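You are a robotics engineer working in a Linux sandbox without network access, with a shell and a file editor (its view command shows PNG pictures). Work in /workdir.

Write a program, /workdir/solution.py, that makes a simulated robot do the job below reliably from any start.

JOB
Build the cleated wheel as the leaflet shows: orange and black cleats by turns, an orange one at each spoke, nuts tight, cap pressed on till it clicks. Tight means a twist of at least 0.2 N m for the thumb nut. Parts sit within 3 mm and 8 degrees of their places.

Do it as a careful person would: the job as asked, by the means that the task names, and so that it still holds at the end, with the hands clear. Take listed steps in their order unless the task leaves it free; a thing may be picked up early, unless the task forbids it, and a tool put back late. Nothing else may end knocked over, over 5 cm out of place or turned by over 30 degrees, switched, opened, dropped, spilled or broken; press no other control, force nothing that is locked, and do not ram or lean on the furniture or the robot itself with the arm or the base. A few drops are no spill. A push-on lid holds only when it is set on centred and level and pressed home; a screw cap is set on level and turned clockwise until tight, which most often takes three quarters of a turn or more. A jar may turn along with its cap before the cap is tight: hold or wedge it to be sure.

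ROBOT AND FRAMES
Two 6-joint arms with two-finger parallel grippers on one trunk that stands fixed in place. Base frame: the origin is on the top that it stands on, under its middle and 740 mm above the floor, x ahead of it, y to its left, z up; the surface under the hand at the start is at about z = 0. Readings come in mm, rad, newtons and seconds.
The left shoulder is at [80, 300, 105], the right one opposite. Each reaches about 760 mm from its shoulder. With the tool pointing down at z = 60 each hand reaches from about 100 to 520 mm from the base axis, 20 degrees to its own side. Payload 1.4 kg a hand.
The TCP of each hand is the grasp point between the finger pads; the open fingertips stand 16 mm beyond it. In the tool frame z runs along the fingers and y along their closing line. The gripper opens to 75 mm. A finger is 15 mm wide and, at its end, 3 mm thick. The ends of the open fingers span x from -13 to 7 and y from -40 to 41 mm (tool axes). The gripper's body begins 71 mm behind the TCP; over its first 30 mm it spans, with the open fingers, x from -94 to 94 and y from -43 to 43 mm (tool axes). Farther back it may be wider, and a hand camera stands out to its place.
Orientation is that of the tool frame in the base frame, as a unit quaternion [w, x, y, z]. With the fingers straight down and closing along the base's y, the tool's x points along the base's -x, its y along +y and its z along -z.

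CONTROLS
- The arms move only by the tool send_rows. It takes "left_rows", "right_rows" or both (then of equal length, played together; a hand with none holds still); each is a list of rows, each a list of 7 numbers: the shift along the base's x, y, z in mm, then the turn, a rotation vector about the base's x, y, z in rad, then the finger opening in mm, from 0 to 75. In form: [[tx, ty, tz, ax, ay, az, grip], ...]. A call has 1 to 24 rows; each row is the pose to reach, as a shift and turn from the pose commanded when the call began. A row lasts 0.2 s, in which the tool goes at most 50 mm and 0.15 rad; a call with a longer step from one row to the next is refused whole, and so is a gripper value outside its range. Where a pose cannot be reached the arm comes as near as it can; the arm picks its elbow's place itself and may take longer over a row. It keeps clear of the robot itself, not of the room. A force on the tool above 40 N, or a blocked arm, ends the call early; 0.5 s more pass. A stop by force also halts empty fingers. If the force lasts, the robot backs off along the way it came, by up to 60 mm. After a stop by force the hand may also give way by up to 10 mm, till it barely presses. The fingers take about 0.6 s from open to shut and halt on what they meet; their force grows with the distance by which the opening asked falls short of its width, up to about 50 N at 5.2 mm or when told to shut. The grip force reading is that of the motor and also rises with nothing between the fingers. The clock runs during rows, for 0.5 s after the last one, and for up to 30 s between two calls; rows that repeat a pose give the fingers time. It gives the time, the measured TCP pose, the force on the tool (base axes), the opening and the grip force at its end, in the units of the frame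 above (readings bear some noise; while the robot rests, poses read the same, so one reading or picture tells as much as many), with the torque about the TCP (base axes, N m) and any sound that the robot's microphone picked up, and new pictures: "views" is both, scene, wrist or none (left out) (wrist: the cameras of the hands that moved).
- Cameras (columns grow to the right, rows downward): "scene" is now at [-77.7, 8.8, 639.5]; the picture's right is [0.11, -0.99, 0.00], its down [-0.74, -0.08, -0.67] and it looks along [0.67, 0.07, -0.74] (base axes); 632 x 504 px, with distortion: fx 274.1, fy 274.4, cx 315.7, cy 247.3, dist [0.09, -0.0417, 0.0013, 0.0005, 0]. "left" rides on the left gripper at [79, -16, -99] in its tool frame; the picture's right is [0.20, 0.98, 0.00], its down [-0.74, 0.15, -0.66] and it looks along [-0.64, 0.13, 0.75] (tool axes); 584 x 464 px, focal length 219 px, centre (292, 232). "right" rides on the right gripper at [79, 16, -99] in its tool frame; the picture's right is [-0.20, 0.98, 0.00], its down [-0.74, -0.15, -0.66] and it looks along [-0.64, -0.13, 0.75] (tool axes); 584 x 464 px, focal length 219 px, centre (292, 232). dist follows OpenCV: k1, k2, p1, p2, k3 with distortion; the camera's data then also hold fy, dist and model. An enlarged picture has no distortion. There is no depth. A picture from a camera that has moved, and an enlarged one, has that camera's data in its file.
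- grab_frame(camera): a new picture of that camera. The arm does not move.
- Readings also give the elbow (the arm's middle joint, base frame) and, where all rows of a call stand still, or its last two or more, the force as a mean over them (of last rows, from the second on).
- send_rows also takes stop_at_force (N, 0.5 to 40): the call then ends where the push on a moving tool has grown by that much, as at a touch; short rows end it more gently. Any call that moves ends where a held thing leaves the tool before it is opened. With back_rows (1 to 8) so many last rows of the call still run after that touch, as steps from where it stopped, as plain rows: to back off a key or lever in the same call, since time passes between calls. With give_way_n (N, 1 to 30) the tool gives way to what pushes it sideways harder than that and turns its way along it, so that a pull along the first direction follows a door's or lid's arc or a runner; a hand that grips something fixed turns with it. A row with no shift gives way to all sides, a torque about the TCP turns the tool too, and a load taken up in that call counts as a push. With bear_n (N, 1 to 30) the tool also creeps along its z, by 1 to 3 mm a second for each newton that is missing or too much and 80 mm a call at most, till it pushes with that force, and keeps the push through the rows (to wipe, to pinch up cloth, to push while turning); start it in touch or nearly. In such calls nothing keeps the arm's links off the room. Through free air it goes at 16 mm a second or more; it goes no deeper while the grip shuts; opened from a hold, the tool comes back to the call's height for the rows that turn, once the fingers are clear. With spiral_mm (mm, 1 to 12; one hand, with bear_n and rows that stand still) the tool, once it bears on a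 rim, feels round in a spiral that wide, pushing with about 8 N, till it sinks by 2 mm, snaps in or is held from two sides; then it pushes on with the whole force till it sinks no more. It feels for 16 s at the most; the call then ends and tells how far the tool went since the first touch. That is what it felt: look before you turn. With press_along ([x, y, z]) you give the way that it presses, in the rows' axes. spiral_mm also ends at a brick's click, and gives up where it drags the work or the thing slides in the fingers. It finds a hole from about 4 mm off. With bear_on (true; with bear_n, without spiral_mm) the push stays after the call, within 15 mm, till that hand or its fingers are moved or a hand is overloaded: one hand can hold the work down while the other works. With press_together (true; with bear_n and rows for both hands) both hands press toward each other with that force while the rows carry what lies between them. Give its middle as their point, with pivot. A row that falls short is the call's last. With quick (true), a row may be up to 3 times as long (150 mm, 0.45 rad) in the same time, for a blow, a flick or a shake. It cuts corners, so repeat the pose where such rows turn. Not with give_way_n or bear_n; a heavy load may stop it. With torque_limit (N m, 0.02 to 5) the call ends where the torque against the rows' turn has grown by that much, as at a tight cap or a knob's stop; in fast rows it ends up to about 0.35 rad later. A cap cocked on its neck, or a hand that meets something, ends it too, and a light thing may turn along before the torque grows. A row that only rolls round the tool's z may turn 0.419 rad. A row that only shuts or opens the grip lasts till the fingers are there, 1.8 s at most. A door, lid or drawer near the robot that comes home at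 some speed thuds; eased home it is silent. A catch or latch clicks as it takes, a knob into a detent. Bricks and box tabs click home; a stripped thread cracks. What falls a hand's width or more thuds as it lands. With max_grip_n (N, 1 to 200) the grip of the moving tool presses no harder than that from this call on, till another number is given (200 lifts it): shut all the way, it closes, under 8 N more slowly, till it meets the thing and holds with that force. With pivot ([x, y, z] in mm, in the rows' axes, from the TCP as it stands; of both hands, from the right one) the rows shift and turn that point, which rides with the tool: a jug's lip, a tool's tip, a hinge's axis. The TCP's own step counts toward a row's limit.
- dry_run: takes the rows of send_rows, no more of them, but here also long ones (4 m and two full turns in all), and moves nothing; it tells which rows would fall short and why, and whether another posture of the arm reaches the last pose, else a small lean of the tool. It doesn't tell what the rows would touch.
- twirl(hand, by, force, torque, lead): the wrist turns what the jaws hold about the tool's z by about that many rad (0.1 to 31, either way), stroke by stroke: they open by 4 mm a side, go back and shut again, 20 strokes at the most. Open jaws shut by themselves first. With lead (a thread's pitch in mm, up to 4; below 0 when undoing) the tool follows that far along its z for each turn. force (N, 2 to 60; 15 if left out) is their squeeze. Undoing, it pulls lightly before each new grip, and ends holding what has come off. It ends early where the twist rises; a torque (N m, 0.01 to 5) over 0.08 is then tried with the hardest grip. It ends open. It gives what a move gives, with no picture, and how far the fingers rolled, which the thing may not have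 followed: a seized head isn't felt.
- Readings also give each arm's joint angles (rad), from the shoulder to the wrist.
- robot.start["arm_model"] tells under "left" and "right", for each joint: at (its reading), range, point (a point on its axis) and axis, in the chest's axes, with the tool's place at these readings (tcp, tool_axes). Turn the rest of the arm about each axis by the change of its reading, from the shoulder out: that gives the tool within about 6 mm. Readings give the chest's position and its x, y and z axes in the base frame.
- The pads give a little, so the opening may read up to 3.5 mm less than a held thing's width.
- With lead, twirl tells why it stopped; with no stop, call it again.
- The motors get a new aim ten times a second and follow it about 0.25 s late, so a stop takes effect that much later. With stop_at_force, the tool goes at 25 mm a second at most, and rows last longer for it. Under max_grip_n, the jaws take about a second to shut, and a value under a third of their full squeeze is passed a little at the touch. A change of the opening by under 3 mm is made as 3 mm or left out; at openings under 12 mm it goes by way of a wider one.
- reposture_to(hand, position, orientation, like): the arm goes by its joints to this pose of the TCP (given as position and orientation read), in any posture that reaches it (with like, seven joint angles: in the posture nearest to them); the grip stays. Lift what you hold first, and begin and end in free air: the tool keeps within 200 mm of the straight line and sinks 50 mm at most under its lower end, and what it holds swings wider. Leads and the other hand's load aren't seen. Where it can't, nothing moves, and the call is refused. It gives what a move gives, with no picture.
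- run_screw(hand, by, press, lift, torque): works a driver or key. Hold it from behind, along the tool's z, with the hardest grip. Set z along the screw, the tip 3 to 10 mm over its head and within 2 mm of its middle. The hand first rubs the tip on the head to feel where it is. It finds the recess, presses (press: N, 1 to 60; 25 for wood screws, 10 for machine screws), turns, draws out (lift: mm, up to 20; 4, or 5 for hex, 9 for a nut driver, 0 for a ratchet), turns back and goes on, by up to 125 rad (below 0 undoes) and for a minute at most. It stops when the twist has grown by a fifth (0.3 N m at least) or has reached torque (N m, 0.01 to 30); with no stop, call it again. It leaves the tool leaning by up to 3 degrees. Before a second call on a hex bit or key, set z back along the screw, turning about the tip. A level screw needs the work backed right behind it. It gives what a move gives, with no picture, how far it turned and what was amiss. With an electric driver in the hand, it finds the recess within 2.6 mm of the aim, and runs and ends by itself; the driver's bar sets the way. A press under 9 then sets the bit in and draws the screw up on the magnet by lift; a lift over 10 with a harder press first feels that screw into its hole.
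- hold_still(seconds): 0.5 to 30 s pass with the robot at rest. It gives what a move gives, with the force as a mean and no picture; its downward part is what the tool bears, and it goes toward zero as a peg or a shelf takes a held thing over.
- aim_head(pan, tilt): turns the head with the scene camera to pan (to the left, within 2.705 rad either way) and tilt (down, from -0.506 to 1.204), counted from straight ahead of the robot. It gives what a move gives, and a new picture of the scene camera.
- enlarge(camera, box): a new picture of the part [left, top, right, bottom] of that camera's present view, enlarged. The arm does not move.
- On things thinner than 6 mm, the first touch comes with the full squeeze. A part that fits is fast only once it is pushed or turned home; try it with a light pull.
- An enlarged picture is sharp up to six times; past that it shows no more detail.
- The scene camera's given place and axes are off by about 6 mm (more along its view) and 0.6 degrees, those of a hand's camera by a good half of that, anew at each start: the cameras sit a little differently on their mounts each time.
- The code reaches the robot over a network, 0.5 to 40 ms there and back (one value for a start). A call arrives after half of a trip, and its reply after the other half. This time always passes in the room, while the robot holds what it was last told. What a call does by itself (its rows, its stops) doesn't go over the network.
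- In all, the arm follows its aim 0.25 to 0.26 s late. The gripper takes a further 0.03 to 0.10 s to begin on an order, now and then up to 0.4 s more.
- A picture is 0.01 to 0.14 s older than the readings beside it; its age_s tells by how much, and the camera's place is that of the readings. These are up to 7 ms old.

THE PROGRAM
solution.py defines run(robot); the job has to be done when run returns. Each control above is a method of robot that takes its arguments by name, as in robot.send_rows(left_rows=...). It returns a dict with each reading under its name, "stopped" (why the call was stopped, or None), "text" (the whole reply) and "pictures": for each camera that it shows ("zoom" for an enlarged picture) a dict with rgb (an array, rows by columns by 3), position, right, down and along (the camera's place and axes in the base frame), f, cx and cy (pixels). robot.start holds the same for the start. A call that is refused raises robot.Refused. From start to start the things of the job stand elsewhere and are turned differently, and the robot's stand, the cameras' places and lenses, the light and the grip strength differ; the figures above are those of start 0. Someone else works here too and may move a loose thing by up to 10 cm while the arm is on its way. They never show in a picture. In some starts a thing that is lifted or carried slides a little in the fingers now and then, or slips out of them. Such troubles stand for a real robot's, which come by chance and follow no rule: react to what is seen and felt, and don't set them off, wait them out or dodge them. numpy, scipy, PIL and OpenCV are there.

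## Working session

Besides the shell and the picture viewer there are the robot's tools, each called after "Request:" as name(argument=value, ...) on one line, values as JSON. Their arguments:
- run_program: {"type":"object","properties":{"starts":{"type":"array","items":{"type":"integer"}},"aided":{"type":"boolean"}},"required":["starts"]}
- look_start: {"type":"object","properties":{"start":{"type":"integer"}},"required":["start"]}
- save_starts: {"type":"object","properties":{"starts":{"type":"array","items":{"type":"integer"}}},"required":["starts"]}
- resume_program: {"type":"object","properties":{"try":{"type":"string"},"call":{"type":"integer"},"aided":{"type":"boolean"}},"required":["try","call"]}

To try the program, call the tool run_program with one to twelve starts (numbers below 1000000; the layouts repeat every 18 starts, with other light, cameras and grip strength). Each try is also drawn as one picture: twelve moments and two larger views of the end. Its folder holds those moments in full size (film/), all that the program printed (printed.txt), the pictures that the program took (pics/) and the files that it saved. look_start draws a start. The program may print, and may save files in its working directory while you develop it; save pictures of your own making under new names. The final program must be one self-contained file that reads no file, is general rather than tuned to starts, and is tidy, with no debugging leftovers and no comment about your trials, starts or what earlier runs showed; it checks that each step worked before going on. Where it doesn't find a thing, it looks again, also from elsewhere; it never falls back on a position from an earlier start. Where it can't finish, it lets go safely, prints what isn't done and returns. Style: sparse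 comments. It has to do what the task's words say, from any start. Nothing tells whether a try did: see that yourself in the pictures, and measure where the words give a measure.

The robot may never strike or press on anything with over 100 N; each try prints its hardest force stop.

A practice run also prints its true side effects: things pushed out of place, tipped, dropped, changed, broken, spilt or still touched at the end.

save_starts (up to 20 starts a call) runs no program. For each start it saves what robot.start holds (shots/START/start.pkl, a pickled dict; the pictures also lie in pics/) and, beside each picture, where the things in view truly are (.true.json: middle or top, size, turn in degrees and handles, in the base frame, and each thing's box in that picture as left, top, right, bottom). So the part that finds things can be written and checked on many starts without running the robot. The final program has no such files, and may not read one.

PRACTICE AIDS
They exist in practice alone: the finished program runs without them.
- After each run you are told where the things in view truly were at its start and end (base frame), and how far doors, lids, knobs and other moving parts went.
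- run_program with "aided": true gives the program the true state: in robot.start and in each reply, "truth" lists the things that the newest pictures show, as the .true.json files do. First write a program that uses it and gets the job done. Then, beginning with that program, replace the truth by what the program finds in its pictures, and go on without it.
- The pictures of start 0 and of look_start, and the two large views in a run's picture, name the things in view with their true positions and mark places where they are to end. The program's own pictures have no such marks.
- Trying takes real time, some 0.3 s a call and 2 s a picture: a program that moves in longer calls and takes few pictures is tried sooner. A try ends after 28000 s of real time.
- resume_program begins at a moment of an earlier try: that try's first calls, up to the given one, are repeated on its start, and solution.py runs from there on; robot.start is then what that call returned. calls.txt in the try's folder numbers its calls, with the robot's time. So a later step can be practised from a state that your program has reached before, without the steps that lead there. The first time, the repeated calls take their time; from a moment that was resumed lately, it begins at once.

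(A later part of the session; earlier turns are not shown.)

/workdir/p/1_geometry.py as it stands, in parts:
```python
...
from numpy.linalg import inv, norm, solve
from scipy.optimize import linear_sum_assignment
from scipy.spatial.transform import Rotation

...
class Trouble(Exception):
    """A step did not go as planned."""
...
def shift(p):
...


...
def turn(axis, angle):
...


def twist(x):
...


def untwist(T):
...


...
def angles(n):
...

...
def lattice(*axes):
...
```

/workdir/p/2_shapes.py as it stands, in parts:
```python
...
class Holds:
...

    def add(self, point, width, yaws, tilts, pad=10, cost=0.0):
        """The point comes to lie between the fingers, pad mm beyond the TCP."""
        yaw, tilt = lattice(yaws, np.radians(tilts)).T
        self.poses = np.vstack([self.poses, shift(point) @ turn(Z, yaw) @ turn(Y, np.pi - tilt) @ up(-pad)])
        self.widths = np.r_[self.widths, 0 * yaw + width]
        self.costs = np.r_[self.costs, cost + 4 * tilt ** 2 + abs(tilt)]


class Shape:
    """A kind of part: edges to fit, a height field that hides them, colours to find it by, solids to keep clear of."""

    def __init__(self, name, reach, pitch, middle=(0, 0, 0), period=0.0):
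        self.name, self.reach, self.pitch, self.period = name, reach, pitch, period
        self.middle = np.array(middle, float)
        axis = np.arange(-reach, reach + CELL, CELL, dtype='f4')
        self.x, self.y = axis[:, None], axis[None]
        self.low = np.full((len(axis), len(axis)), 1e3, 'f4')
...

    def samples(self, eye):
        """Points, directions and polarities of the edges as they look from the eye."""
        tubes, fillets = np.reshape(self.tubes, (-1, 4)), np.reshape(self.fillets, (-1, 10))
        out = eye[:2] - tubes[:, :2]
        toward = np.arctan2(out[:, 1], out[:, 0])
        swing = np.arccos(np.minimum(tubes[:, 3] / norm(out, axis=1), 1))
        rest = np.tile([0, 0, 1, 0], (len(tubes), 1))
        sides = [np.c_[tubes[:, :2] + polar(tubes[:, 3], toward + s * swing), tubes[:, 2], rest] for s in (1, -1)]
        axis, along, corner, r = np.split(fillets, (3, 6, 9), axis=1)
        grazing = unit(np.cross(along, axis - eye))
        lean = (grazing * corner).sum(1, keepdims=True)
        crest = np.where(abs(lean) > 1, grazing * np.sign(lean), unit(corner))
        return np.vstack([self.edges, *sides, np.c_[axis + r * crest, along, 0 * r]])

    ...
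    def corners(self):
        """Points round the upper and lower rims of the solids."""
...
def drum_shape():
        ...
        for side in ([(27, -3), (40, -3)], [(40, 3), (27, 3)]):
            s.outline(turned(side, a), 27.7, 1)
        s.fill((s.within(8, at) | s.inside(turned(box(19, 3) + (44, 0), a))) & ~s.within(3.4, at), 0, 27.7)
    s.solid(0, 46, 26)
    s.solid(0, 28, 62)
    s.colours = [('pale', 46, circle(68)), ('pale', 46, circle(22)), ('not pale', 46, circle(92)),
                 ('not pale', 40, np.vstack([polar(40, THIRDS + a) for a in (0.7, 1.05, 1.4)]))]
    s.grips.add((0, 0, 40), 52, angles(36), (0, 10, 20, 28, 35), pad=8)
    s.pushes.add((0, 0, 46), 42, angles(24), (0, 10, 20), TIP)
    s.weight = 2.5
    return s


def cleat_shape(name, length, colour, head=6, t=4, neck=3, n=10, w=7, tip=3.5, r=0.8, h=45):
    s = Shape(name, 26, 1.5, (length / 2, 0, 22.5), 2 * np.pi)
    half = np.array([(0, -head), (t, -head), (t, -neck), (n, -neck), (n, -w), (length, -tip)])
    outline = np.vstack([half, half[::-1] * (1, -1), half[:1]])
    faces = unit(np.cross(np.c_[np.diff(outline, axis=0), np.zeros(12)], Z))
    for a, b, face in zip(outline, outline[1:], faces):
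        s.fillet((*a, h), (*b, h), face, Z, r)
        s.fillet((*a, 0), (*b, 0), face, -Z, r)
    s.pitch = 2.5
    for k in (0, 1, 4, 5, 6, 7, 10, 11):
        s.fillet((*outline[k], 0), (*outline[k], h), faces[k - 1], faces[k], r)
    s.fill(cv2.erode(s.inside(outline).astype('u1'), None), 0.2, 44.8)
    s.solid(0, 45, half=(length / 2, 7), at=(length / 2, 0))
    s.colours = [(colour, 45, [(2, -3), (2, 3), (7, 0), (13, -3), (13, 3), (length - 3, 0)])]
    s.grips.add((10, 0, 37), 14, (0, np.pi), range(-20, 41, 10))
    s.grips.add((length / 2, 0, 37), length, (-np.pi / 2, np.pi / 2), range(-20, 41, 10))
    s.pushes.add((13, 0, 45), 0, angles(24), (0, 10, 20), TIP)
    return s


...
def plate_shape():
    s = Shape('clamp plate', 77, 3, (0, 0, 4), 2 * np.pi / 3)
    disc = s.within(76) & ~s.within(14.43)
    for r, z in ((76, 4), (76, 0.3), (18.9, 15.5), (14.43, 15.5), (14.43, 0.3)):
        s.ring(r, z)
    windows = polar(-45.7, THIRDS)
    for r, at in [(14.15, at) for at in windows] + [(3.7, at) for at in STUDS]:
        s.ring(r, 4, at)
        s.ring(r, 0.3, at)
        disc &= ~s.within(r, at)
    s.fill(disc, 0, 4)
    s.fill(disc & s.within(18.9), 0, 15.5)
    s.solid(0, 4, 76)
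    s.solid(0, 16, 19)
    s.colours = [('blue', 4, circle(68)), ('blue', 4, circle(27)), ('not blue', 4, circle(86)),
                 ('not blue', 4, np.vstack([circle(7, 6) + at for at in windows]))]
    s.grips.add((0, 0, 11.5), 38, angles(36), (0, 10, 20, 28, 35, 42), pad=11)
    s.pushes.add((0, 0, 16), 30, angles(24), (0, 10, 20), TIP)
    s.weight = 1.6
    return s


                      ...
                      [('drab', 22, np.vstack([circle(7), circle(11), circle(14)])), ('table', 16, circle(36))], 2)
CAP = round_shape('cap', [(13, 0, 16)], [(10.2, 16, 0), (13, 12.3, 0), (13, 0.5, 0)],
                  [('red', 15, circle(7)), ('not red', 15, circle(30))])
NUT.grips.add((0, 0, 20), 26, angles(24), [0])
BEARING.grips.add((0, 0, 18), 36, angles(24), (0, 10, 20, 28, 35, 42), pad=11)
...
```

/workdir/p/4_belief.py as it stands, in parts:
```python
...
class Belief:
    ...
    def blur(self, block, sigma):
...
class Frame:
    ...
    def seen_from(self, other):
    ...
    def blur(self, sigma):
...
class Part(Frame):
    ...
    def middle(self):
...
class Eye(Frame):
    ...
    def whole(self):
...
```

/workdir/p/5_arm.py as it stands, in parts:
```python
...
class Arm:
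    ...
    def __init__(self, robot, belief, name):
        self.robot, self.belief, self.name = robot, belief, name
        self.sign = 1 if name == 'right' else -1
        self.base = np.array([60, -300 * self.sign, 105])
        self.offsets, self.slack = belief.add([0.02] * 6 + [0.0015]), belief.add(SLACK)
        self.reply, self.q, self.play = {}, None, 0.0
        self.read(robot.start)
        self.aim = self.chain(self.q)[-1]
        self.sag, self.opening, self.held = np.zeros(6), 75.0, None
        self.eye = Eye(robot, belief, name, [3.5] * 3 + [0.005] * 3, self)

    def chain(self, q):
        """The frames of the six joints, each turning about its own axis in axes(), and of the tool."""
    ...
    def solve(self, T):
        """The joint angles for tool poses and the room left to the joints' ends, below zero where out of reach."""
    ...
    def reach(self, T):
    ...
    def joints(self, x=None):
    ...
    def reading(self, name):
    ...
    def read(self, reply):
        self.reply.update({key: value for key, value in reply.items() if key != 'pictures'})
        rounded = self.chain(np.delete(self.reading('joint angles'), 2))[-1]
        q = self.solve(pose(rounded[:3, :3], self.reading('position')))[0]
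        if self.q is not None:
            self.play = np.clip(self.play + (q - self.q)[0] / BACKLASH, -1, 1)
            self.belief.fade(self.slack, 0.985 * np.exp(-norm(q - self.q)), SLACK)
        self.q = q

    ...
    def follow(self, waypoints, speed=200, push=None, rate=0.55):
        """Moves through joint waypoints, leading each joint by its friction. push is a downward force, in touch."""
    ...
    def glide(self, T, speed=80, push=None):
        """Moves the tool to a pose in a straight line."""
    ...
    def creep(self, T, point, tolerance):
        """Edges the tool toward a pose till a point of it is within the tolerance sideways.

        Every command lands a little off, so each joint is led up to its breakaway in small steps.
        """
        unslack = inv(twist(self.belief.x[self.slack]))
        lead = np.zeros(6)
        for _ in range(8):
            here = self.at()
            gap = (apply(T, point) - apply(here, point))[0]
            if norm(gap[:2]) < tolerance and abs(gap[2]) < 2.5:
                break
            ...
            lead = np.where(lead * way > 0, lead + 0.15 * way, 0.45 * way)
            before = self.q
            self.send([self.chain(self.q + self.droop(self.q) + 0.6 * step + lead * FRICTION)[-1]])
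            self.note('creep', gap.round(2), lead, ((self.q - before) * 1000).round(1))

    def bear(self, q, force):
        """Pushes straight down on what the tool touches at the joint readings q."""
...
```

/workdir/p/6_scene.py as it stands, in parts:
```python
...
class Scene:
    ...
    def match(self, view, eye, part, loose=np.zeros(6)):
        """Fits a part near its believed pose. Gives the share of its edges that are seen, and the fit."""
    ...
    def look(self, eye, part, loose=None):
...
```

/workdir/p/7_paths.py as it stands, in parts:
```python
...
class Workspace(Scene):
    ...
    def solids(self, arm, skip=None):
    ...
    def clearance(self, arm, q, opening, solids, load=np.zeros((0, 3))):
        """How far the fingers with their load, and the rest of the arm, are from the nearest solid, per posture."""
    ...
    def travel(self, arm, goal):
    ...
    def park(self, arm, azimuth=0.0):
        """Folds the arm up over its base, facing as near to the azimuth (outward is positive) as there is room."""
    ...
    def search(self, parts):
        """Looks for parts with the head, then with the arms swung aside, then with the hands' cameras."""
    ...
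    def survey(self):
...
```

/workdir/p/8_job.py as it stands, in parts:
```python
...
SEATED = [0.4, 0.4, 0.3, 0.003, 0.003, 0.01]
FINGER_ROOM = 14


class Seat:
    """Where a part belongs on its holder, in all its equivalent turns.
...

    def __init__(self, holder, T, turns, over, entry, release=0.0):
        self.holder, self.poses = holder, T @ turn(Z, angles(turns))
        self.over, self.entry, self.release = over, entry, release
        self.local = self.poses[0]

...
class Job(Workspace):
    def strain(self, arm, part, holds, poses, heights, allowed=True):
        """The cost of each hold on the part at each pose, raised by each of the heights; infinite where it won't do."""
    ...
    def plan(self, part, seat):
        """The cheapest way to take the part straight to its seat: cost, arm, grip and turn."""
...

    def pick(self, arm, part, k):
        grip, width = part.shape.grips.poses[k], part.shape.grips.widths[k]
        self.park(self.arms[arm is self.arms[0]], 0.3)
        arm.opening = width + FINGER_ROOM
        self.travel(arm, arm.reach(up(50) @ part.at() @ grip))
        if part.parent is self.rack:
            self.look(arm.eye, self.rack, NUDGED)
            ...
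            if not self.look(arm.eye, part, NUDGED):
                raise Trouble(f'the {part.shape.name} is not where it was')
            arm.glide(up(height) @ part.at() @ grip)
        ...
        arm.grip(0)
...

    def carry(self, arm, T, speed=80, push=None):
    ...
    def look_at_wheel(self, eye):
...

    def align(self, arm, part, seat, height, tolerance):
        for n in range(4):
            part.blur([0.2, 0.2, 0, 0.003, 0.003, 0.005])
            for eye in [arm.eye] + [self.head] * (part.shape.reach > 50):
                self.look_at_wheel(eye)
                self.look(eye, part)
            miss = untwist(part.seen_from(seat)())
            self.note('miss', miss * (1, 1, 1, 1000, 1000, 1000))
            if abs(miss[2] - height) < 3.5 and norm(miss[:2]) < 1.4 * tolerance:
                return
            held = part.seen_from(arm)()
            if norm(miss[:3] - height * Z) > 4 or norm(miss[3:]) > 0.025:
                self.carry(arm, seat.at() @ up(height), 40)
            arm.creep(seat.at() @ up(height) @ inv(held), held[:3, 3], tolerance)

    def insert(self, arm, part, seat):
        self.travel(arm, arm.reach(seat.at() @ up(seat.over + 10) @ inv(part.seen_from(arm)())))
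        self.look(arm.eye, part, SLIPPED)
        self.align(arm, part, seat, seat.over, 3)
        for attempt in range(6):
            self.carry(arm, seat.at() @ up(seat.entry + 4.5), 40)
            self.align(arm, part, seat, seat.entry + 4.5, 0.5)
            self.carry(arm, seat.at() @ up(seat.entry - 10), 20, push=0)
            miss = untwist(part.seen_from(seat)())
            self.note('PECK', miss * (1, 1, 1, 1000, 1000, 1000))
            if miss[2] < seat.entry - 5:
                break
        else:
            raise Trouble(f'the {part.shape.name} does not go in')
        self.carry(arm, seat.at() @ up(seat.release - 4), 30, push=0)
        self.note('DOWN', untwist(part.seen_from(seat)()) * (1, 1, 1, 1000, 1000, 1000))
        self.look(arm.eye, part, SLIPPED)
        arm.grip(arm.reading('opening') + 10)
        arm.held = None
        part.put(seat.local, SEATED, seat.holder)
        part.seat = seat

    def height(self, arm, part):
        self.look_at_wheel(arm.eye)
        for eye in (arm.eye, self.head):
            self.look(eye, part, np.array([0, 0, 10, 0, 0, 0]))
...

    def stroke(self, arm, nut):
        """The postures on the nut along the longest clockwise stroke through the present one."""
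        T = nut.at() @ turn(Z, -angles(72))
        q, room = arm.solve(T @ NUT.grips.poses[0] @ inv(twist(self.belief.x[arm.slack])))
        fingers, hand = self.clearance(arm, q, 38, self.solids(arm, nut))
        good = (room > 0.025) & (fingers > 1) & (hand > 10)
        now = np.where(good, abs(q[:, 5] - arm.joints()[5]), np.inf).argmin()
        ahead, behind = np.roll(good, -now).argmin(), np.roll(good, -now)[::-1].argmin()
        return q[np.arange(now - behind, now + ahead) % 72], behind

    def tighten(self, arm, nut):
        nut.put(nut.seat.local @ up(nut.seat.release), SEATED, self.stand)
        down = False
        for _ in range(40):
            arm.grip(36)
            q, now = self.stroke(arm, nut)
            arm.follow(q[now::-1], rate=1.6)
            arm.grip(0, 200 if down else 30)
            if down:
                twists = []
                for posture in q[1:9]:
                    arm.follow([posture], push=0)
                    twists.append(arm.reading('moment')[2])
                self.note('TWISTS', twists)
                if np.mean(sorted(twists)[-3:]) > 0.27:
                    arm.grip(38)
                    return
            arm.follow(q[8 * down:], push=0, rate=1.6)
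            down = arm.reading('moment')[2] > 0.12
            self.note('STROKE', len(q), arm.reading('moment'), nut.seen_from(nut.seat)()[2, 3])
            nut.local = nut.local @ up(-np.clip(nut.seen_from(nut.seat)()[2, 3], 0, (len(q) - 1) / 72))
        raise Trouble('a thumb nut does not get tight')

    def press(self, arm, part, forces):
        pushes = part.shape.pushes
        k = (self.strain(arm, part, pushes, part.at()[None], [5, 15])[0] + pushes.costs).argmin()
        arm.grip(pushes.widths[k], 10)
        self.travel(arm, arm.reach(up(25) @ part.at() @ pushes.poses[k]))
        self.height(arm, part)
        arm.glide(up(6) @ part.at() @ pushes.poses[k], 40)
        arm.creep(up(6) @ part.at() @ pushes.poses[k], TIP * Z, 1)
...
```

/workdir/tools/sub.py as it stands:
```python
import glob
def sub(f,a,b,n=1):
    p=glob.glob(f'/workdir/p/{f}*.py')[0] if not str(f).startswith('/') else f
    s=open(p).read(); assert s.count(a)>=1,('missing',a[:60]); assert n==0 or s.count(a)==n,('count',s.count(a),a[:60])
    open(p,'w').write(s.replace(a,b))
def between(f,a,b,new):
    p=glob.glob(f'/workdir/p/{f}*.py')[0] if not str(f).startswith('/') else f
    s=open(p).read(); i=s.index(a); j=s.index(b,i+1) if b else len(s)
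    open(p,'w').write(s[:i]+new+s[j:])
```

View /workdir/tmp/a.png

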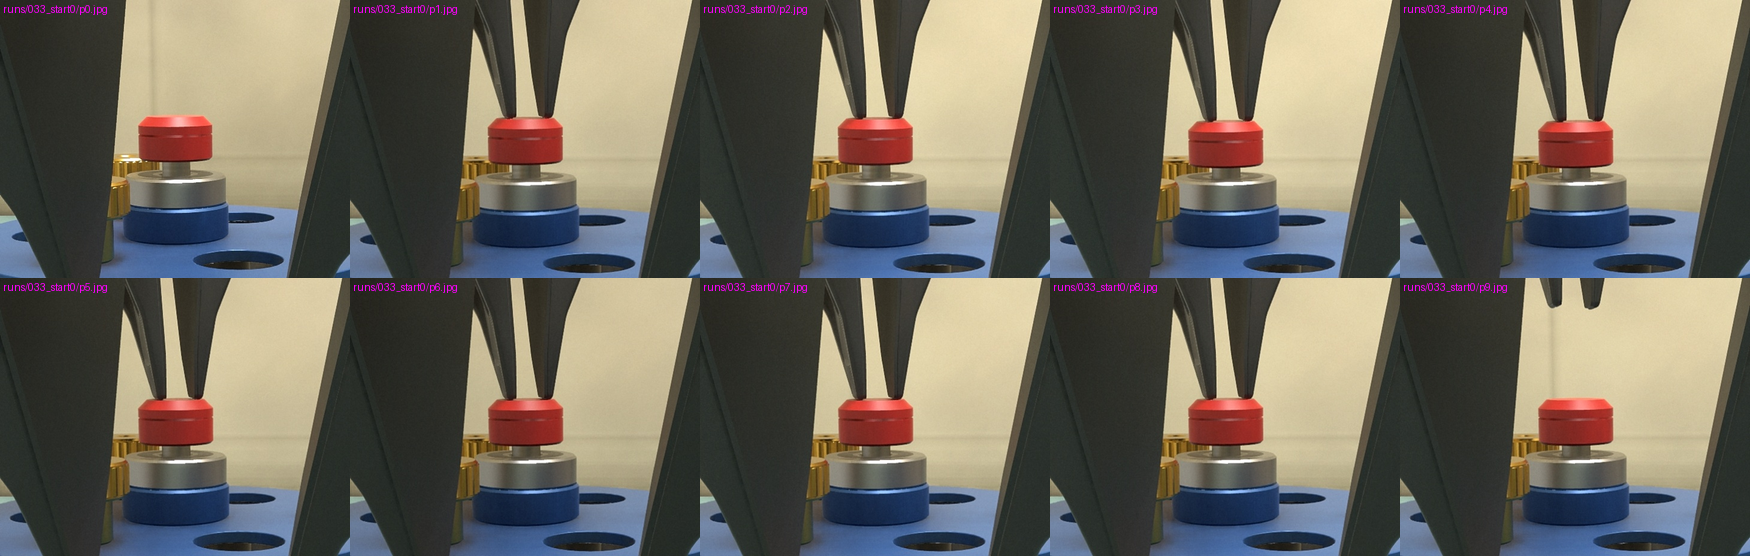

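```bash
cd /workdir && python3 - <<'EOF'
import sys; sys.path.insert(0,'tools')
from sub import *
sub(1,"from scipy.optimize import linear_sum_assignment\n","")
between(2,"    def add(self, point, width, yaws, tilts","class Shape",'''    def add(self, point, width, yaws, tilts, pad=10, edge=0.0, cost=0.0):
        """The point comes to lie between the fingers, pad mm beyond the TCP and edge mm toward the camera."""
        yaw, tilt = lattice(yaws, np.radians(tilts)).T
        poses = shift(point) @ turn(Z, yaw) @ turn(Y, np.pi - tilt) @ shift((-edge, 0, -pad))
        self.poses = np.vstack([self.poses, poses])
        self.widths = np.r_[self.widths, 0 * yaw + width]
        self.costs = np.r_[self.costs, cost + 4 * tilt ** 2 + abs(tilt)]


''')
sub(2,"    def samples(self, eye):",'''    def pressed_at(self, point, width):
        """Leaning fingertips touch with their outer corners."""
        self.pushes.add(point, width, angles(24), [0], TIP)
        self.pushes.add(point, width, angles(24), (12, 20, 30), TIP, edge=5.2)

    def samples(self, eye):''')
sub(2,"s.pushes.add((0, 0, 46), 42, angles(24), (0, 10, 20), TIP)","s.pressed_at((0, 0, 46), 42)")
sub(2,"s.pushes.add((13, 0, 45), 0, angles(24), (0, 10, 20), TIP)","s.pressed_at((7, 0, 45), 0)")
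sub(2,"s.pushes.add((0, 0, 16), 30, angles(24), (0, 10, 20), TIP)","s.pressed_at((0, 0, 16), 30)")
between(2,"NUT.grips.add",None,'''NUT.grips.add((0, 0, 20), 26, angles(24), (0, 10, 20, 30, 40))
BEARING.grips.add((0, 0, 18), 36, angles(24), (0, 10, 20, 28, 35, 42), pad=11)
CAP.grips.add((0, 0, 9), 26, angles(24), (0, 10, 20, 28, 35), pad=11)
BEARING.pressed_at((0, 0, 22), 24)
CAP.pressed_at((0, 0, 16), 8)
''')
sub(2,"[(13, 0, 16)], [(10.2, 16, 0), (13, 12.3, 0), (13, 0.5, 0)]","[(12.82, 0, 16)], [(10.05, 16, 0), (12.82, 12.3, 0), (12.82, 0.5, 0)]")
sub(5,"self.reply, self.q, self.play = {}, None, 0.0","self.reply, self.q, self.play, self.snapped = {}, None, 0.0, False")
sub(5,"        rounded = self.chain(","        self.snapped |= 'snap' in reply['text']\n        rounded = self.chain(")
sub(5,"""            before = self.q
""","")
sub(5,"""            self.note('creep', gap.round(2), lead, ((self.q - before) * 1000).round(1))
""","")
between(8,"    def align(self","    def stroke(self",'''    def align(self, arm, part, seat, height, tolerance):
        for n in range(4):
            part.blur([0.2, 0.2, 0, 0.003, 0.003, 0.005])
            for eye in [arm.eye] + [self.head] * (part not in self.cleats):
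                self.look_at_wheel(eye)
                self.look(eye, part, SLIPPED if eye is arm.eye else None)
            miss = untwist(part.seen_from(seat)())
            self.note('miss', miss * (1, 1, 1, 1000, 1000, 1000))
            if abs(miss[2] - height) < 3.5 and norm(miss[:2]) < 1.4 * tolerance:
                return
            held = part.seen_from(arm)()
            if norm(miss[:3] - height * Z) > 4 or norm(miss[3:]) > 0.025:
                self.carry(arm, seat.at() @ up(height), 40)
            arm.creep(seat.at() @ up(height) @ inv(held), held[:3, 3], tolerance)

    def sink(self, arm, seat, contact, most):
        """Pushes down along the seat's axis, harder whenever nothing gives. contact is the part's pose in the tool."""
        def height():
            return (inv(seat.at()) @ arm.at() @ contact)[2, 3]

        force = 0
        while force <= most and not arm.snapped and height() > -3 - FLEX * (force + 5):
            before = height()
            arm.glide(seat.at() @ up(before - 6) @ inv(contact), 20, push=force)
            self.note('SINK', force, height(), arm.reading('contact_force'))
            force += 3 * (before - height() < 3)
        arm.bear(arm.q, 0)

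    def insert(self, arm, part, seat):
        self.travel(arm, arm.reach(seat.at() @ up(seat.over + 10) @ inv(part.seen_from(arm)())))
        self.align(arm, part, seat, seat.over, 3)
        for attempt in range(6):
            self.carry(arm, seat.at() @ up(seat.entry + 4.5), 40)
            self.align(arm, part, seat, seat.entry + 4.5, 0.5)
            self.carry(arm, seat.at() @ up(seat.entry - 10), 20, push=0)
            miss = untwist(part.seen_from(seat)())
            self.note('PECK', miss * (1, 1, 1, 1000, 1000, 1000))
            if seat.force > 10 or miss[2] < seat.entry - 5:
                break
        else:
            raise Trouble(f'the {part.shape.name} does not go in')
        if seat.force > 10:
            self.sink(arm, seat, part.seen_from(arm)(), 18)
        else:
            self.carry(arm, seat.at() @ up(seat.release - 4), 30, push=0)
        self.note('DOWN', untwist(part.seen_from(seat)()) * (1, 1, 1, 1000, 1000, 1000))
        arm.grip(arm.reading('opening') + 10)
        arm.held = None
        part.put(seat.local, SEATED, seat.holder)
        part.seat = seat
        arm.glide(up(50) @ arm.at())

    def height(self, arm, part):
        self.look_at_wheel(arm.eye)
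        if not sum(self.look(eye, part, RAISED) for eye in (arm.eye, self.head)):
            part.seat, part.found = None, False
            raise Trouble(f'the {part.shape.name} is not in its place')
        self.note('SEATED', untwist(part.seen_from(part.seat)()) * (1, 1, 1, 1000, 1000, 1000))
        return part.seen_from(part.seat)()[2, 3]

''')
between(8,"    def stroke(self",None,'''    def stroke(self, arm, nut):
        """The postures on the nut along the longest clockwise stroke."""
        T = nut.at() @ turn(Z, -angles(72))
        q, room = arm.solve(T @ NUT.grips.poses[0] @ inv(twist(self.belief.x[arm.slack])))
        fingers, hand = self.clearance(arm, q, 38, self.solids(arm, nut))
        good = (room > 0.025) & (fingers > 1) & (hand > 10)
        lengths = [np.roll(good, -first).argmin() for first in range(72)]
        return np.roll(q, -np.argmax(lengths), 0)[:max(lengths)]

    def tighten(self, nut):
        """Runs a nut down with a light grip, then turns it with the full grip till the twist shows that it is tight."""
        arm = max(self.arms, key=lambda arm: len(self.stroke(arm, nut)) - norm(nut.middle() - arm.base) / 100)
        q = self.stroke(arm, nut)
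        if len(q) < 10:
            raise Trouble('no room to turn a thumb nut')
        grip = inv(nut.at()) @ arm.chain(q[len(q) // 2])[-1]
        self.approach(arm, nut.at() @ grip, 38, 30)
        self.look_at_wheel(arm.eye)
        arm.glide(nut.at() @ grip)
        down = False
        for _ in range(10 + 600 // len(q)):
            q = self.stroke(arm, nut)
            arm.follow(q[abs(q[:, 5] - arm.joints()[5]).argmin()::-1], rate=1.6)
            arm.grip(0, 200 if down else 30)
            twists = [0, 0, 0]
            for posture in q[1:9 * down]:
                arm.follow([posture], push=0)
                twists.append(arm.reading('moment')[2])
            self.note('TWISTS', twists, arm.reading('opening'))
            if np.mean(sorted(twists)[-3:]) > TIGHT:
                arm.grip(38)
                arm.glide(up(50) @ arm.at())
                return arm
            arm.follow(q[8 * down:], push=0, rate=1.6)
            down = arm.reading('moment')[2] > 0.12
            self.note('STROKE', len(q), arm.reading('moment'), nut.seen_from(nut.seat)()[2, 3])
            nut.local = nut.local @ up(-np.clip(nut.seen_from(nut.seat)()[2, 3], 0, (len(q) - 1) / 72))
            arm.grip(36)
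        raise Trouble('a thumb nut does not get tight')

    def press(self, part):
        """Presses a part down its seat with the fingertips."""
        pushes = part.shape.pushes
        cost = np.array([self.strain(arm, part, pushes, part.at()[None], [5, 15])[0] + pushes.costs for arm in self.arms])
        a, k = np.unravel_index(cost.argmin(), cost.shape)
        if not np.isfinite(cost[a, k]):
            raise Trouble(f'no room to press the {part.shape.name}')
        arm, push = self.arms[a], pushes.poses[k]
        self.approach(arm, part.at() @ push, pushes.widths[k], 25)
        self.look_at_wheel(arm.eye)
        arm.glide(up(6) @ part.at() @ push, 40)
        arm.creep(up(6) @ part.at() @ push, TIP * Z, 0.7)
        self.sink(arm, part.seat, inv(push), part.seat.force)
        arm.glide(up(40) @ arm.at())
        arm.grip(50)
        return arm

    def settle(self, arm, part):
        """Checks a part that was let go on its seat, and brings it home."""
        if part.shape is NUT:
            if self.height(arm, part) > part.seat.release + 4:
                raise Trouble('a thumb nut sits too high on its stud')
            arm = self.tighten(part)
        for _ in range(4):
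            if self.height(arm, part) < 2 and (part is not self.cap or arm.snapped):
                return
            arm = self.press(part)
        raise Trouble(f'the {part.shape.name} does not go home')

    def back_off(self, part):
        for arm in self.arms:
            if arm.held:
                arm.grip(0)
            if arm.held and arm.reading('opening') < 3:
                arm.held, part.found = None, False
            if not arm.held:
                arm.grip(arm.reading('opening') + 10)
            if arm.at()[2, 3] < 200:
                arm.glide(up(50) @ arm.at())

    def install(self, parts, seat):
        """Brings the handiest of some like parts to the seat."""
        part = min((part for part in parts if not part.seat), key=lambda part: self.plan(part, seat)[0])
        for attempt in range(5):
            try:
                if not part.found:
                    self.search([part])
                if not part.seat:
                    if part.parent not in self.arms:
                        cost, arm, k, seat.local = self.plan(part, seat)
                        self.note('PLAN', part.shape.name, cost, arm.name, k, np.degrees(np.arccos(-part.shape.grips.poses[k][2, 2])))
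                        if not np.isfinite(cost):
                            raise Trouble(f'no grip for the {part.shape.name}')
                        self.pick(arm, part, k)
                    self.insert(arm, part, seat)
                self.settle(arm, part)
                return self.note('CK', self)
            except Trouble as trouble:
                self.note('TROUBLE', trouble)
                if attempt == 4:
                    raise
                self.back_off(part)

    def build(self):
        self.survey()
        self.note('CK', self)
        self.install([self.drum], Seat(self.stand, up(34), 3, 92, 66.5))
        for first, cleats in ((1, self.cleats[:6]), (0, self.cleats[6:])):
            for angle in angles(12)[first::2]:
                self.install(cleats, Seat(self.drum, turn(Z, angle) @ shift(66 * X), 1, 54, 46, 24))
        self.install([self.plate], Seat(self.stand, up(80), 3, 46, 20.5))
        for stud in STUDS:
            self.install(self.nuts, Seat(self.stand, shift((*stud, 84)), 24, 30, 16.5, 6))
        self.install([self.bearing], Seat(self.stand, up(84), 24, 46, 36, force=30))
        self.install([self.cap], Seat(self.stand, up(110), 24, 20, 9.5, force=30))

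    def note(self, *words):
        pass
''')
sub(8,'''    def __init__(self, holder, T, turns, over, entry, release=0.0):''','''    def __init__(self, holder, T, turns, over, entry, release=0.0, force=6):''')
sub(8,"self.over, self.entry, self.release = over, entry, release","self.over, self.entry, self.release, self.force = over, entry, release, force")
sub(8,"FINGER_ROOM = 14\n","RAISED = np.array([0, 0, 10, 0, 0, 0])\nFINGER_ROOM = 14\nFLEX = 0.45\nTIGHT = 0.26\n")
sub(8,'''    def pick(self, arm, part, k):''','''    def approach(self, arm, T, opening, height):
        self.park(self.arms[arm is self.arms[0]], 0.3)
        arm.opening = opening
        self.travel(arm, arm.reach(up(height) @ T))

    def pick(self, arm, part, k):''')
sub(8,'''        self.park(self.arms[arm is self.arms[0]], 0.3)
        arm.opening = width + FINGER_ROOM
        self.travel(arm, arm.reach(up(50) @ part.at() @ grip))
''','''        self.approach(arm, part.at() @ grip, width + FINGER_ROOM, 50)
''')
sub(8,'''                raise Trouble(f'the {part.shape.name} is not where it was')''','''                part.found = False
                raise Trouble(f'the {part.shape.name} is not where it was')''')
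sub(8,"part.put(seat.local, SEATED, seat.holder)","part.put(seat.local @ up(seat.release * (part.shape is NUT)), SEATED, seat.holder)")
EOF
cat > solution.py <<'EOF'
import sys; sys.path.insert(0,'/workdir/tools')
def run(robot):
    import dbg
    from dbg import S,log,np,K,cv2
    @dbg.guard
    def main(r):
        job=S.Job(r); job.build()
        for a in job.arms: job.park(a)
        job.head.whole(); log('DONE'); print('DONE')
    main(robot)
EOF
cp solution.py tools/full.py; python3 -c "
import sys; sys.path.insert(0,'tools'); import dbg"; df -h /workdir | tail -1; du -sh runs
```

```text
/dev/vda        252G  2.1G   80G   3% /
619M	runs
```

Request:
run_program(starts=[1,2,3,4], aided=true)

```text
start 1: the program ran to its end; ended at 394 s after 380 calls; force stops 0; side effects: sand tall is still touched; picture: runs/034_start1/film.png
truly, at the start (base frame, mm): wheel drum middle [271.0, 209.0, 23.0], turned -109.0 degrees; tall cleat middle [258.0, -215.0, 27.0], turned -72.0 degrees; low cleat middle [290.0, -310.0, 27.0], turned -72.0 degrees; tall cleat middle [274.0, -263.0, 27.0], turned -72.0 degrees; low cleat middle [305.0, -358.0, 27.0], turned -72.0 degrees; tall cleat middle [306.0, -200.0, 27.0], turned -72.0 degrees; low cleat middle [337.0, -295.0, 27.0], turned -72.0 degrees; tall cleat middle [321.0, -247.0, 27.0], turned -72.0 degrees; low cleat middle [353.0, -342.0, 27.0], turned -72.0 degrees; tall cleat middle [353.0, -184.0, 27.0], turned -72.0 degrees; low cleat middle [385.0, -279.0, 27.0], turned -72.0 degrees; tall cleat middle [369.0, -232.0, 27.0], turned -72.0 degrees; low cleat middle [400.0, -327.0, 27.0], turned -72.0 degrees; clamp plate middle [242.0, 463.0, 8.0], turned -130.0 degrees; flanged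 bearing middle [413.0, 319.0, 11.0], turned -72.0 degrees; thumb nut middle [319.0, -419.0, 13.0], turned -87.0 degrees
truly, at the end (base frame, mm): wheel drum middle [275.0, -75.0, 58.0], turned 149.0 degrees; tall cleat middle [237.0, -7.0, 58.0], turned 123.0 degrees; low cleat middle [289.0, -311.0, 27.0], turned -72.0 degrees; tall cleat middle [314.0, -143.0, 58.0], turned -61.0 degrees; low cleat middle [305.0, -358.0, 27.0], turned -72.0 degrees; tall cleat middle [306.0, -200.0, 27.0], turned -72.0 degrees; tall cleat middle [353.0, -75.0, 58.0], turned 1.0 degrees; tall cleat middle [202.0, -65.0, 224.0], turned 173.0 degrees; tall cleat middle [315.0, -8.0, 58.0], turned 58.0 degrees; clamp plate middle [242.0, 463.0, 8.0], turned -130.0 degrees; flanged bearing middle [413.0, 319.0, 11.0], turned -72.0 degrees; thumb nut middle [319.0, -419.0, 13.0], turned -87.0 degrees; hub cap middle [410.0, 131.0, 8.0], turned -107.0 degrees; cleat holder middle [329.0, -271.0, 7.0], turned -72.0 degrees; leaflet middle [590.0, 71.0, 133.0], turned -99.0 degrees
ir/tools/dbg.py", line 75, in run
    try: f(Rob(robot))
         ~^^^^^^^^^^^^
  File "solution.py", line 7, in main
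    job=S.Job(r); job.build()
                  ~~~~~~~~~^^
  File "/workdir/p/8_job.py", line 256, in build
    self.install(cleats, Seat(self.drum, turn(Z, angle) @ shift(66 * X), 1, 54, 46, 24))
    ~~~~~~~~~~~~^^^^^^^^^^^^^^^^^^^^^^^^^^^^^^^^^^^^^^^^^^^^^^^^^^^^^^^^^^^^^^^^^^^^^^^^
  File "/workdir/p/8_job.py", line 241, in install
    self.insert(arm, part, seat)
    ~~~~~~~~~~~^^^^^^^^^^^^^^^^^
  File "/workdir/p/8_job.py", line 116, in insert
    self.travel(arm, arm.reach(seat.at() @ up(seat.over + 10) @ inv(part.seen_from(arm)())))
                     ~~~~~~~~~^^^^^^^^^^^^^^^^^^^^^^^^^^^^^^^^^^^^^^^^^^^^^^^^^^^^^^^^^^^^^
  File "/workdir/p/5_arm.py", line 67, in reach
    raise Trouble(f'the {self.name} arm cannot reach')
sol.Trouble: the right arm cannot reach

start 2: the program ran to its end; ended at 570 s after 554 calls; force stops 0; side effects: none; picture: runs/034_start2/film.png
truly, at the start (base frame, mm): wheel drum middle [235.0, 202.0, 23.0], turned -102.0 degrees; tall cleat middle [243.0, -193.0, 27.0], turned -85.0 degrees; low cleat middle [251.0, -292.0, 27.0], turned -85.0 degrees; tall cleat middle [247.0, -243.0, 27.0], turned -85.0 degrees; low cleat middle [255.0, -342.0, 27.0], turned -85.0 degrees; tall cleat middle [293.0, -189.0, 27.0], turned -85.0 degrees; low cleat middle [301.0, -288.0, 27.0], turned -85.0 degrees; tall cleat middle [297.0, -239.0, 27.0], turned -85.0 degrees; low cleat middle [305.0, -338.0, 27.0], turned -85.0 degrees; tall cleat middle [343.0, -185.0, 27.0], turned -85.0 degrees; low cleat middle [351.0, -284.0, 27.0], turned -85.0 degrees; tall cleat middle [347.0, -235.0, 27.0], turned -85.0 degrees; low cleat middle [355.0, -334.0, 27.0], turned -85.0 degrees; clamp plate middle [286.0, 397.0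, 8.0], turned -84.0 degrees; flanged bearing middle [488.0, 246.0, 11.0], turned -71.0 degrees; thumb nut middle [162.0, -315.0, 13.0], turned -87.0 degrees
truly, at the end (base frame, mm): wheel drum middle [275.0, -76.0, 58.0], turned -90.0 degrees; tall cleat middle [314.0, -143.0, 58.0], turned -60.0 degrees; tall cleat middle [314.0, -8.0, 58.0], turned 60.0 degrees; low cleat middle [209.0, -113.0, 58.0], turned -150.0 degrees; low cleat middle [275.0, -150.0, 58.0], turned -91.0 degrees; tall cleat middle [236.0, -7.0, 58.0], turned 120.0 degrees; low cleat middle [275.0, 0.0, 58.0], turned 92.0 degrees; tall cleat middle [235.0, -143.0, 58.0], turned -120.0 degrees; low cleat middle [210.0, -38.0, 58.0], turned 150.0 degrees; tall cleat middle [197.0, -75.0, 58.0], turned -180.0 degrees; clamp plate middle [275.0, -75.0, 89.0], turned 150.0 degrees; flanged bearing middle [488.0, 246.0, 11.0], turned -71.0 degrees; thumb nut middle [162.0, -315.0, 13.0], turned -87.0 degrees; thumb nut middle [425.0, -269.0, 13.0], turned -82.0 degrees; thumb nut middle [486.0, -335.0, 13.0], turned -113.0 degrees; hub cap middle [396.0, 245.0, 8.0], turned -97.0 degrees
Traceback (most recent call last):
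  File "/workdir/tools/dbg.py", line 75, in run
    try: f(Rob(robot))
         ~^^^^^^^^^^^^
  File "solution.py", line 7, in main
    job=S.Job(r); job.build()
                  ~~~~~~~~~^^
  File "/workdir/p/8_job.py", line 259, in build
    self.install(self.nuts, Seat(self.stand, shift((*stud, 84)), 24, 30, 16.5, 6))
    ~~~~~~~~~~~~^^^^^^^^^^^^^^^^^^^^^^^^^^^^^^^^^^^^^^^^^^^^^^^^^^^^^^^^^^^^^^^^^^
  File "/workdir/p/8_job.py", line 240, in install
    self.pick(arm, part, k)
    ~~~~~~~~~^^^^^^^^^^^^^^
  File "/workdir/p/8_job.py", line 65, in pick
    raise Trouble(f'the {part.shape.name} is not where it was')
sol.Trouble: the thumb nut is not where it was

start 3: the program ran to its end; ended at 1029 s after 872 calls; force stops 0; side effects: none; picture: runs/034_start3/film.png
truly, at the start (base frame, mm): wheel drum middle [228.0, 226.0, 23.0], turned -44.0 degrees; tall cleat middle [331.0, -220.0, 27.0], turned -80.0 degrees; low cleat middle [348.0, -319.0, 27.0], turned -80.0 degrees; tall cleat middle [339.0, -270.0, 27.0], turned -80.0 degrees; low cleat middle [357.0, -368.0, 27.0], turned -80.0 degrees; tall cleat middle [380.0, -212.0, 27.0], turned -80.0 degrees; low cleat middle [397.0, -310.0, 27.0], turned -80.0 degrees; tall cleat middle [389.0, -261.0, 27.0], turned -80.0 degrees; low cleat middle [406.0, -360.0, 27.0], turned -80.0 degrees; tall cleat middle [429.0, -203.0, 27.0], turned -80.0 degrees; low cleat middle [447.0, -302.0, 27.0], turned -80.0 degrees; tall cleat middle [438.0, -252.0, 27.0], turned -80.0 degrees; low cleat middle [455.0, -351.0, 27.0], turned -80.0 degrees; clamp plate middle [377.0, 447.0, 8.0], turned -82.0 degrees; flanged bearing middle [425.0, 301.0, 11.0], turned -76.0 degrees; thumb nut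 middle [147.0, -456.0, 13.0], turned -104.0 degrees
truly, at the end (base frame, mm): wheel drum middle [275.0, -75.0, 58.0], turned 30.0 degrees; tall cleat middle [236.0, -7.0, 58.0], turned 119.0 degrees; low cleat middle [209.0, -112.0, 58.0], turned -152.0 degrees; tall cleat middle [315.0, -7.0, 58.0], turned 60.0 degrees; low cleat middle [210.0, -37.0, 58.0], turned 149.0 degrees; tall cleat middle [353.0, -76.0, 58.0], turned -1.0 degrees; low cleat middle [406.0, -17.0, 9.0], turned 175.0 degrees; tall cleat middle [314.0, -143.0, 58.0], turned -60.0 degrees; low cleat middle [339.0, -113.0, 58.0], turned -33.0 degrees; tall cleat middle [235.0, -143.0, 58.0], turned -120.0 degrees; low cleat middle [274.0, -150.0, 58.0], turned -91.0 degrees; tall cleat middle [196.0, -74.0, 58.0], turned -180.0 degrees; low cleat middle [275.0, 0.0, 58.0], turned 90.0 degrees; clamp plate middle [275.0, -75.0, 89.0], turned 150.0 degrees; flanged bearing middle [425.0, 301.0, 11.0], turned -76.0 degrees; thumb nut middle [299.0, -117.0, 98.0], turned -64.0 degrees
Traceback (most recent call last):
  File "/workdir/tools/dbg.py", line 75, in run
    try: f(Rob(robot))
         ~^^^^^^^^^^^^
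  File "solution.py", line 7, in main
    job=S.Job(r); job.build()
                  ~~~~~~~~~^^
  File "/workdir/p/8_job.py", line 259, in build
    self.install(self.nuts, Seat(self.stand, shift((*stud, 84)), 24, 30, 16.5, 6))
    ~~~~~~~~~~~~^^^^^^^^^^^^^^^^^^^^^^^^^^^^^^^^^^^^^^^^^^^^^^^^^^^^^^^^^^^^^^^^^^
  File "/workdir/p/8_job.py", line 233, in install
    self.search([part])
    ~~~~~~~~~~~^^^^^^^^
  File "/workdir/p/7_paths.py", line 110, in search
    raise Trouble('cannot find the ' + ', '.join(part.shape.name for part in parts if not part.found))
sol.Trouble: cannot find the thumb nut

start 4: the program ran to its end; ended at 289 s after 258 calls; force stops 0; side effects: none; picture: runs/034_start4/film.png
truly, at the start (base frame, mm): wheel drum middle [221.0, 220.0, 23.0], turned -67.0 degrees; tall cleat middle [275.0, -174.0, 27.0], turned -90.0 degrees; low cleat middle [276.0, -274.0, 27.0], turned -90.0 degrees; tall cleat middle [275.0, -224.0, 27.0], turned -90.0 degrees; low cleat middle [276.0, -324.0, 27.0], turned -90.0 degrees; tall cleat middle [325.0, -174.0, 27.0], turned -90.0 degrees; low cleat middle [326.0, -274.0, 27.0], turned -90.0 degrees; tall cleat middle [325.0, -224.0, 27.0], turned -90.0 degrees; low cleat middle [326.0, -324.0, 27.0], turned -90.0 degrees; tall cleat middle [375.0, -174.0, 27.0], turned -90.0 degrees; low cleat middle [376.0, -274.0, 27.0], turned -90.0 degrees; tall cleat middle [375.0, -224.0, 27.0], turned -90.0 degrees; low cleat middle [376.0, -324.0, 27.0], turned -90.0 degrees; clamp plate middle [389.0, 468.0, 8.0], turned -85.0 degrees; flanged bearing middle [261.0, 370.0, 11.0], turned -98.0 degrees; thumb nut middle [302.0, -457.0, 13.0], turned -59.0 degrees
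truly, at the end (base frame, mm): wheel drum middle [275.0, -75.0, 58.0], turned 150.0 degrees; tall cleat middle [275.0, -174.0, 27.0], turned -90.0 degrees; low cleat middle [275.0, -274.0, 27.0], turned -90.0 degrees; tall cleat middle [235.0, -142.0, 58.0], turned -121.0 degrees; low cleat middle [276.0, -324.0, 27.0], turned -90.0 degrees; tall cleat middle [314.0, -143.0, 58.0], turned -58.0 degrees; low cleat middle [325.0, -274.0, 27.0], turned -90.0 degrees; tall cleat middle [196.0, -74.0, 58.0], turned -180.0 degrees; low cleat middle [326.0, -324.0, 27.0], turned -90.0 degrees; tall cleat middle [236.0, -7.0, 58.0], turned 123.0 degrees; low cleat middle [375.0, -274.0, 27.0], turned -90.0 degrees; tall cleat middle [314.0, -7.0, 58.0], turned 60.0 degrees; low cleat middle [376.0, -324.0, 27.0], turned -90.0 degrees; clamp plate middle [389.0, 468.0, 8.0], turned -85.0 degrees; flanged bearing middle [261.0, 370.0, 11.0], turned -98.0 degrees; thumb nut middle [140.0, -383.0, 13.0], turned -86.0 degrees
Traceback (most recent call last):
  File "/workdir/tools/dbg.py", line 75, in run
    try: f(Rob(robot))
         ~^^^^^^^^^^^^
  File "solution.py", line 7, in main
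    job=S.Job(r); job.build()
                  ~~~~~~~~~^^
  File "/workdir/p/8_job.py", line 256, in build
    self.install(cleats, Seat(self.drum, turn(Z, angle) @ shift(66 * X), 1, 54, 46, 24))
    ~~~~~~~~~~~~^^^^^^^^^^^^^^^^^^^^^^^^^^^^^^^^^^^^^^^^^^^^^^^^^^^^^^^^^^^^^^^^^^^^^^^^
  File "/workdir/p/8_job.py", line 239, in install
    raise Trouble(f'no grip for the {part.shape.name}')
sol.Trouble: no grip for the orange cleat
```

```bash
cd /workdir; for d in runs/034*; do echo == $d; grep -E "TROUBLE|DONE|Error|Trouble|send_rows|cpu [0-9]+$" $d/log.txt | grep -v CHECKPOINT | cut -c1-200 | head -20; grep -c CHECKPOINT $d/log.txt; done; du -sh runs/034*
```

```text
== runs/034_start1
[53] TROUBLE the drum is not where it was
[271] TROUBLE the orange cleat does not go in
[370] TROUBLE the right arm cannot reach
[373] TROUBLE the right arm cannot reach
[376] TROUBLE the right arm cannot reach
[378] TROUBLE the right arm cannot reach
[380] TROUBLE the right arm cannot reach
    raise Trouble(f'the {self.name} arm cannot reach')
sol.Trouble: the right arm cannot reach
[380] cpu 51
6
== runs/034_start2
[511] send_rows ['stopped in row 9 (right hand): the held thing left the tool; the commanded pose is now the measured one'] stopped in row 9 (right hand): the held thing left the tool; the commanded p
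[511] TROUBLE the right arm stopped: stopped in row 9 (right hand): the held thing left the tool; the commanded pose is now the measured one
[524] TROUBLE the thumb nut is not where it was
[534] TROUBLE the thumb nut is not where it was
[544] TROUBLE the thumb nut is not where it was
[554] TROUBLE the thumb nut is not where it was
    raise Trouble(f'the {part.shape.name} is not where it was')
sol.Trouble: the thumb nut is not where it was
[554] cpu 68
15
== runs/034_start3
[778] TROUBLE the thumb nut is not where it was
[803] TROUBLE cannot find the thumb nut
[826] TROUBLE cannot find the thumb nut
[849] TROUBLE cannot find the thumb nut
[872] TROUBLE cannot find the thumb nut
    raise Trouble('cannot find the ' + ', '.join(part.shape.name for part in parts if not part.found))
sol.Trouble: cannot find the thumb nut
[872] cpu 78
17
== runs/034_start4
[249] TROUBLE no grip for the orange cleat
[252] TROUBLE no grip for the orange cleat
[254] TROUBLE no grip for the orange cleat
[256] TROUBLE no grip for the orange cleat
[258] TROUBLE no grip for the orange cleat
    raise Trouble(f'no grip for the {part.shape.name}')
sol.Trouble: no grip for the orange cleat
[258] cpu 44
7
71M	runs/034_start1
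139M	runs/034_start2
168M	runs/034_start3
64M	runs/034_start4
```

```bash
cd /workdir && cat > tools/lg.py <<'EOF'
import sys,glob,re
d=glob.glob(f'/workdir/runs/{sys.argv[1]}')[0]; a,b=int(sys.argv[2]),int(sys.argv[3]); pat=sys.argv[4] if len(sys.argv)>4 else ''
for l in open(d+'/log.txt'):
    m=re.match(r'\[(\d+)\]',l)
    if m and a<=int(m[1])<=b and (not re.search(pat[1:],l) if pat.startswith('!') else re.search(pat,l)): print(re.sub(r'\.(?=[ \]])','',re.sub(r'\[ ','[',re.sub(' +',' ',l.rstrip())))[:190])
EOF
python3 tools/lg.py 034_start1 150 380 'PLAN|miss|PECK|DOWN|SEATED|TROUBLE|grip'
```

```text
[150] miss [-0.67 -0.25 48.73 -9.09 5 -1.74]
[160] miss [1.11 1.1 51.64 -9.81 -4.25 -0.32]
[170] miss [0.5 0.56 51.18 -10.77 -2.18 -2.26]
[180] miss [0.52 0.59 50.93 -12.51 -1.39 -2.92]
[189] PECK [-0.61 -0.25 44.71 3.81 -8.5 2.57]
[192] miss [0.35 0.35 52.17 2.8 -7.32 1.84]
[193] PECK [-0.1 0.88 35.41 2.45 0.52 -2.02]
[194] DOWN [0.38 0.73 24.43 3.24 -0.27 0.98]
[195] grip right (np.float64(33.5),) 33.4 0.0
[199] SEATED [-0.5 0.07 0.26 -0.11 0.78 0.8 ]
[199] PLAN orange cleat 0.7945015251970515 right 23 0.0
[207] grip right (0,) 23.5 53.3
[213] miss [0.86 0.78 60.96 -22.74 -14.42 -2.72]
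[216] miss [0.24 -0.86 52.47 -1.85 -1.43 3.49]
[219] miss [0.51 0.43 51.63 -1.34 -1.17 3.07]
[220] PECK [0.54 -0.01 43.09 -2.08 -13.01 -1.22]
[223] miss [0.88 0.55 51.52 0.91 -3 -0.93]
[233] miss [1.26 0.09 50.05 -2.18 -6.03 -2.1 ]
[243] miss [-2.38 0.55 49.62 -1.62 0.88 -2.92]
[253] miss [-1.63 0.13 50.45 -2.27 -4.14 -3.21]
[255] PECK [-0.16 0.76 42.07 2.45 -8.68 3.1 ]
[258] miss [0.51 -0.21 51.72 -1.77 -3.35 -4.14]
[259] PECK [0.39 0.6 42.45 0.35 -15.61 1.24]
[262] miss [0.19 -0.29 51.2 0.42 -7.31 -2.31]
[263] PECK [-0.14 -0.87 42.04 -12.84 -7.4 5.19]
[266] miss [-0.01 -0.22 50.59 -0.2 -4.4 3.42]
[267] PECK [-0.62 0.16 42.03 -2.27 -5.13 1.1 ]
[270] miss [-0.18 0.6 50.17 1.45 -1.42 5.18]
[271] PECK [-0.92 -0.29 42.2 -4.09 -10.74 -1.8 ]
[271] TROUBLE the orange cleat does not go in
[272] grip left (np.float64(71.4),) 71.3 0.0
[273] grip right (0,) 23.3 52.8
[277] miss [-0.7 1.05 63.58 1.25 -4.38 1.57]
[280] miss [0.3 -0.77 53.52 -1.91 0.64 -2.31]
[283] miss [-0.76 0.4 50.57 2.43 3.21 0.68]
[292] miss [0.37 -0.26 51.43 0.34 6.84 0.96]
[293] PECK [-0.18 0.56 42.25 -0.66 -9.91 -0.74]
[296] miss [0.96 -0.23 50.62 -1.37 0.32 1.46]
[304] miss [-0.36 -0.38 48.13 -3.47 -0.35 1.22]
[305] PECK [-0.26 0.5 41.98 0.17 -8.44 -2.68]
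[308] miss [0.81 -0.5 51.25 -2.72 -2.15 -0.12]
[311] miss [0.15 -0.33 51.4 -0.95 0.34 -2.22]
[312] PECK [-0.1 0.76 42.02 2.26 -9.02 1.88]
[315] miss [0.27 -0.09 51.16 -0.48 -4.25 0.11]
[316] PECK [0.11 0.4 42.15 1.08 -11.12 -4.96]
[319] miss [0.32 0.06 50.99 -1.39 -4.15 2.61]
[320] PECK [-0.1 1.94 34.85 7.68 -1.6 -5.25]
[321] DOWN [-0.26 1.84 23.74 7.86 0.4 -2.05]
[322] grip right (np.float64(33.5),) 33.4 0.0
[326] SEATED [-0.61 -0.34 0.15 1.29 2.54 -15 ]
[326] PLAN orange cleat 0.601677921005773 right 2 0.0
[335] grip right (0,) 12.5 53.1
[341] miss [-0.79 0.13 64.51 -6.01 -0.35 -6.92]
[344] miss [0.7 0.28 53.34 -1.65 4.25 1.02]
[347] miss [0.38 0.2 50.81 -1.63 3.65 0.67]
[348] PECK [0.57 0.29 35.9 0.96 3.22 -1.64]
[349] DOWN [1.08 0.33 20.56 1.71 -1.31 -1.86]
[350] grip right (np.float64(22.5),) 22.4 0.0
[354] SEATED [-0.57 0.23 0.19 -0.43 0.16 17.45]
[354] PLAN orange cleat 0.6902446608258763 right 2 0.0
[363] grip right (0,) 12.5 52.9
[370] miss [-9.71 -17.27 73.98 -486.06 244.71 -46.1 ]
[370] TROUBLE the right arm cannot reach
[371] grip left (np.float64(81.3),) 75.0 0.1
[372] grip right (0,) 12.3 53.2
[373] TROUBLE the right arm cannot reach
[374] grip left (np.float64(85.0),) 75.0 0.1
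[375] grip right (0,) 12.3 52.8
[376] TROUBLE the right arm cannot reach
[377] grip left (np.float64(85.0),) 75.0 0.1
[378] grip right (0,) 12.3 53.2
[378] TROUBLE the right arm cannot reach
[379] grip left (np.float64(85.0),) 75.0 0.0
[380] grip right (0,) 12.3 52.9
[380] TROUBLE the right arm cannot reach
```

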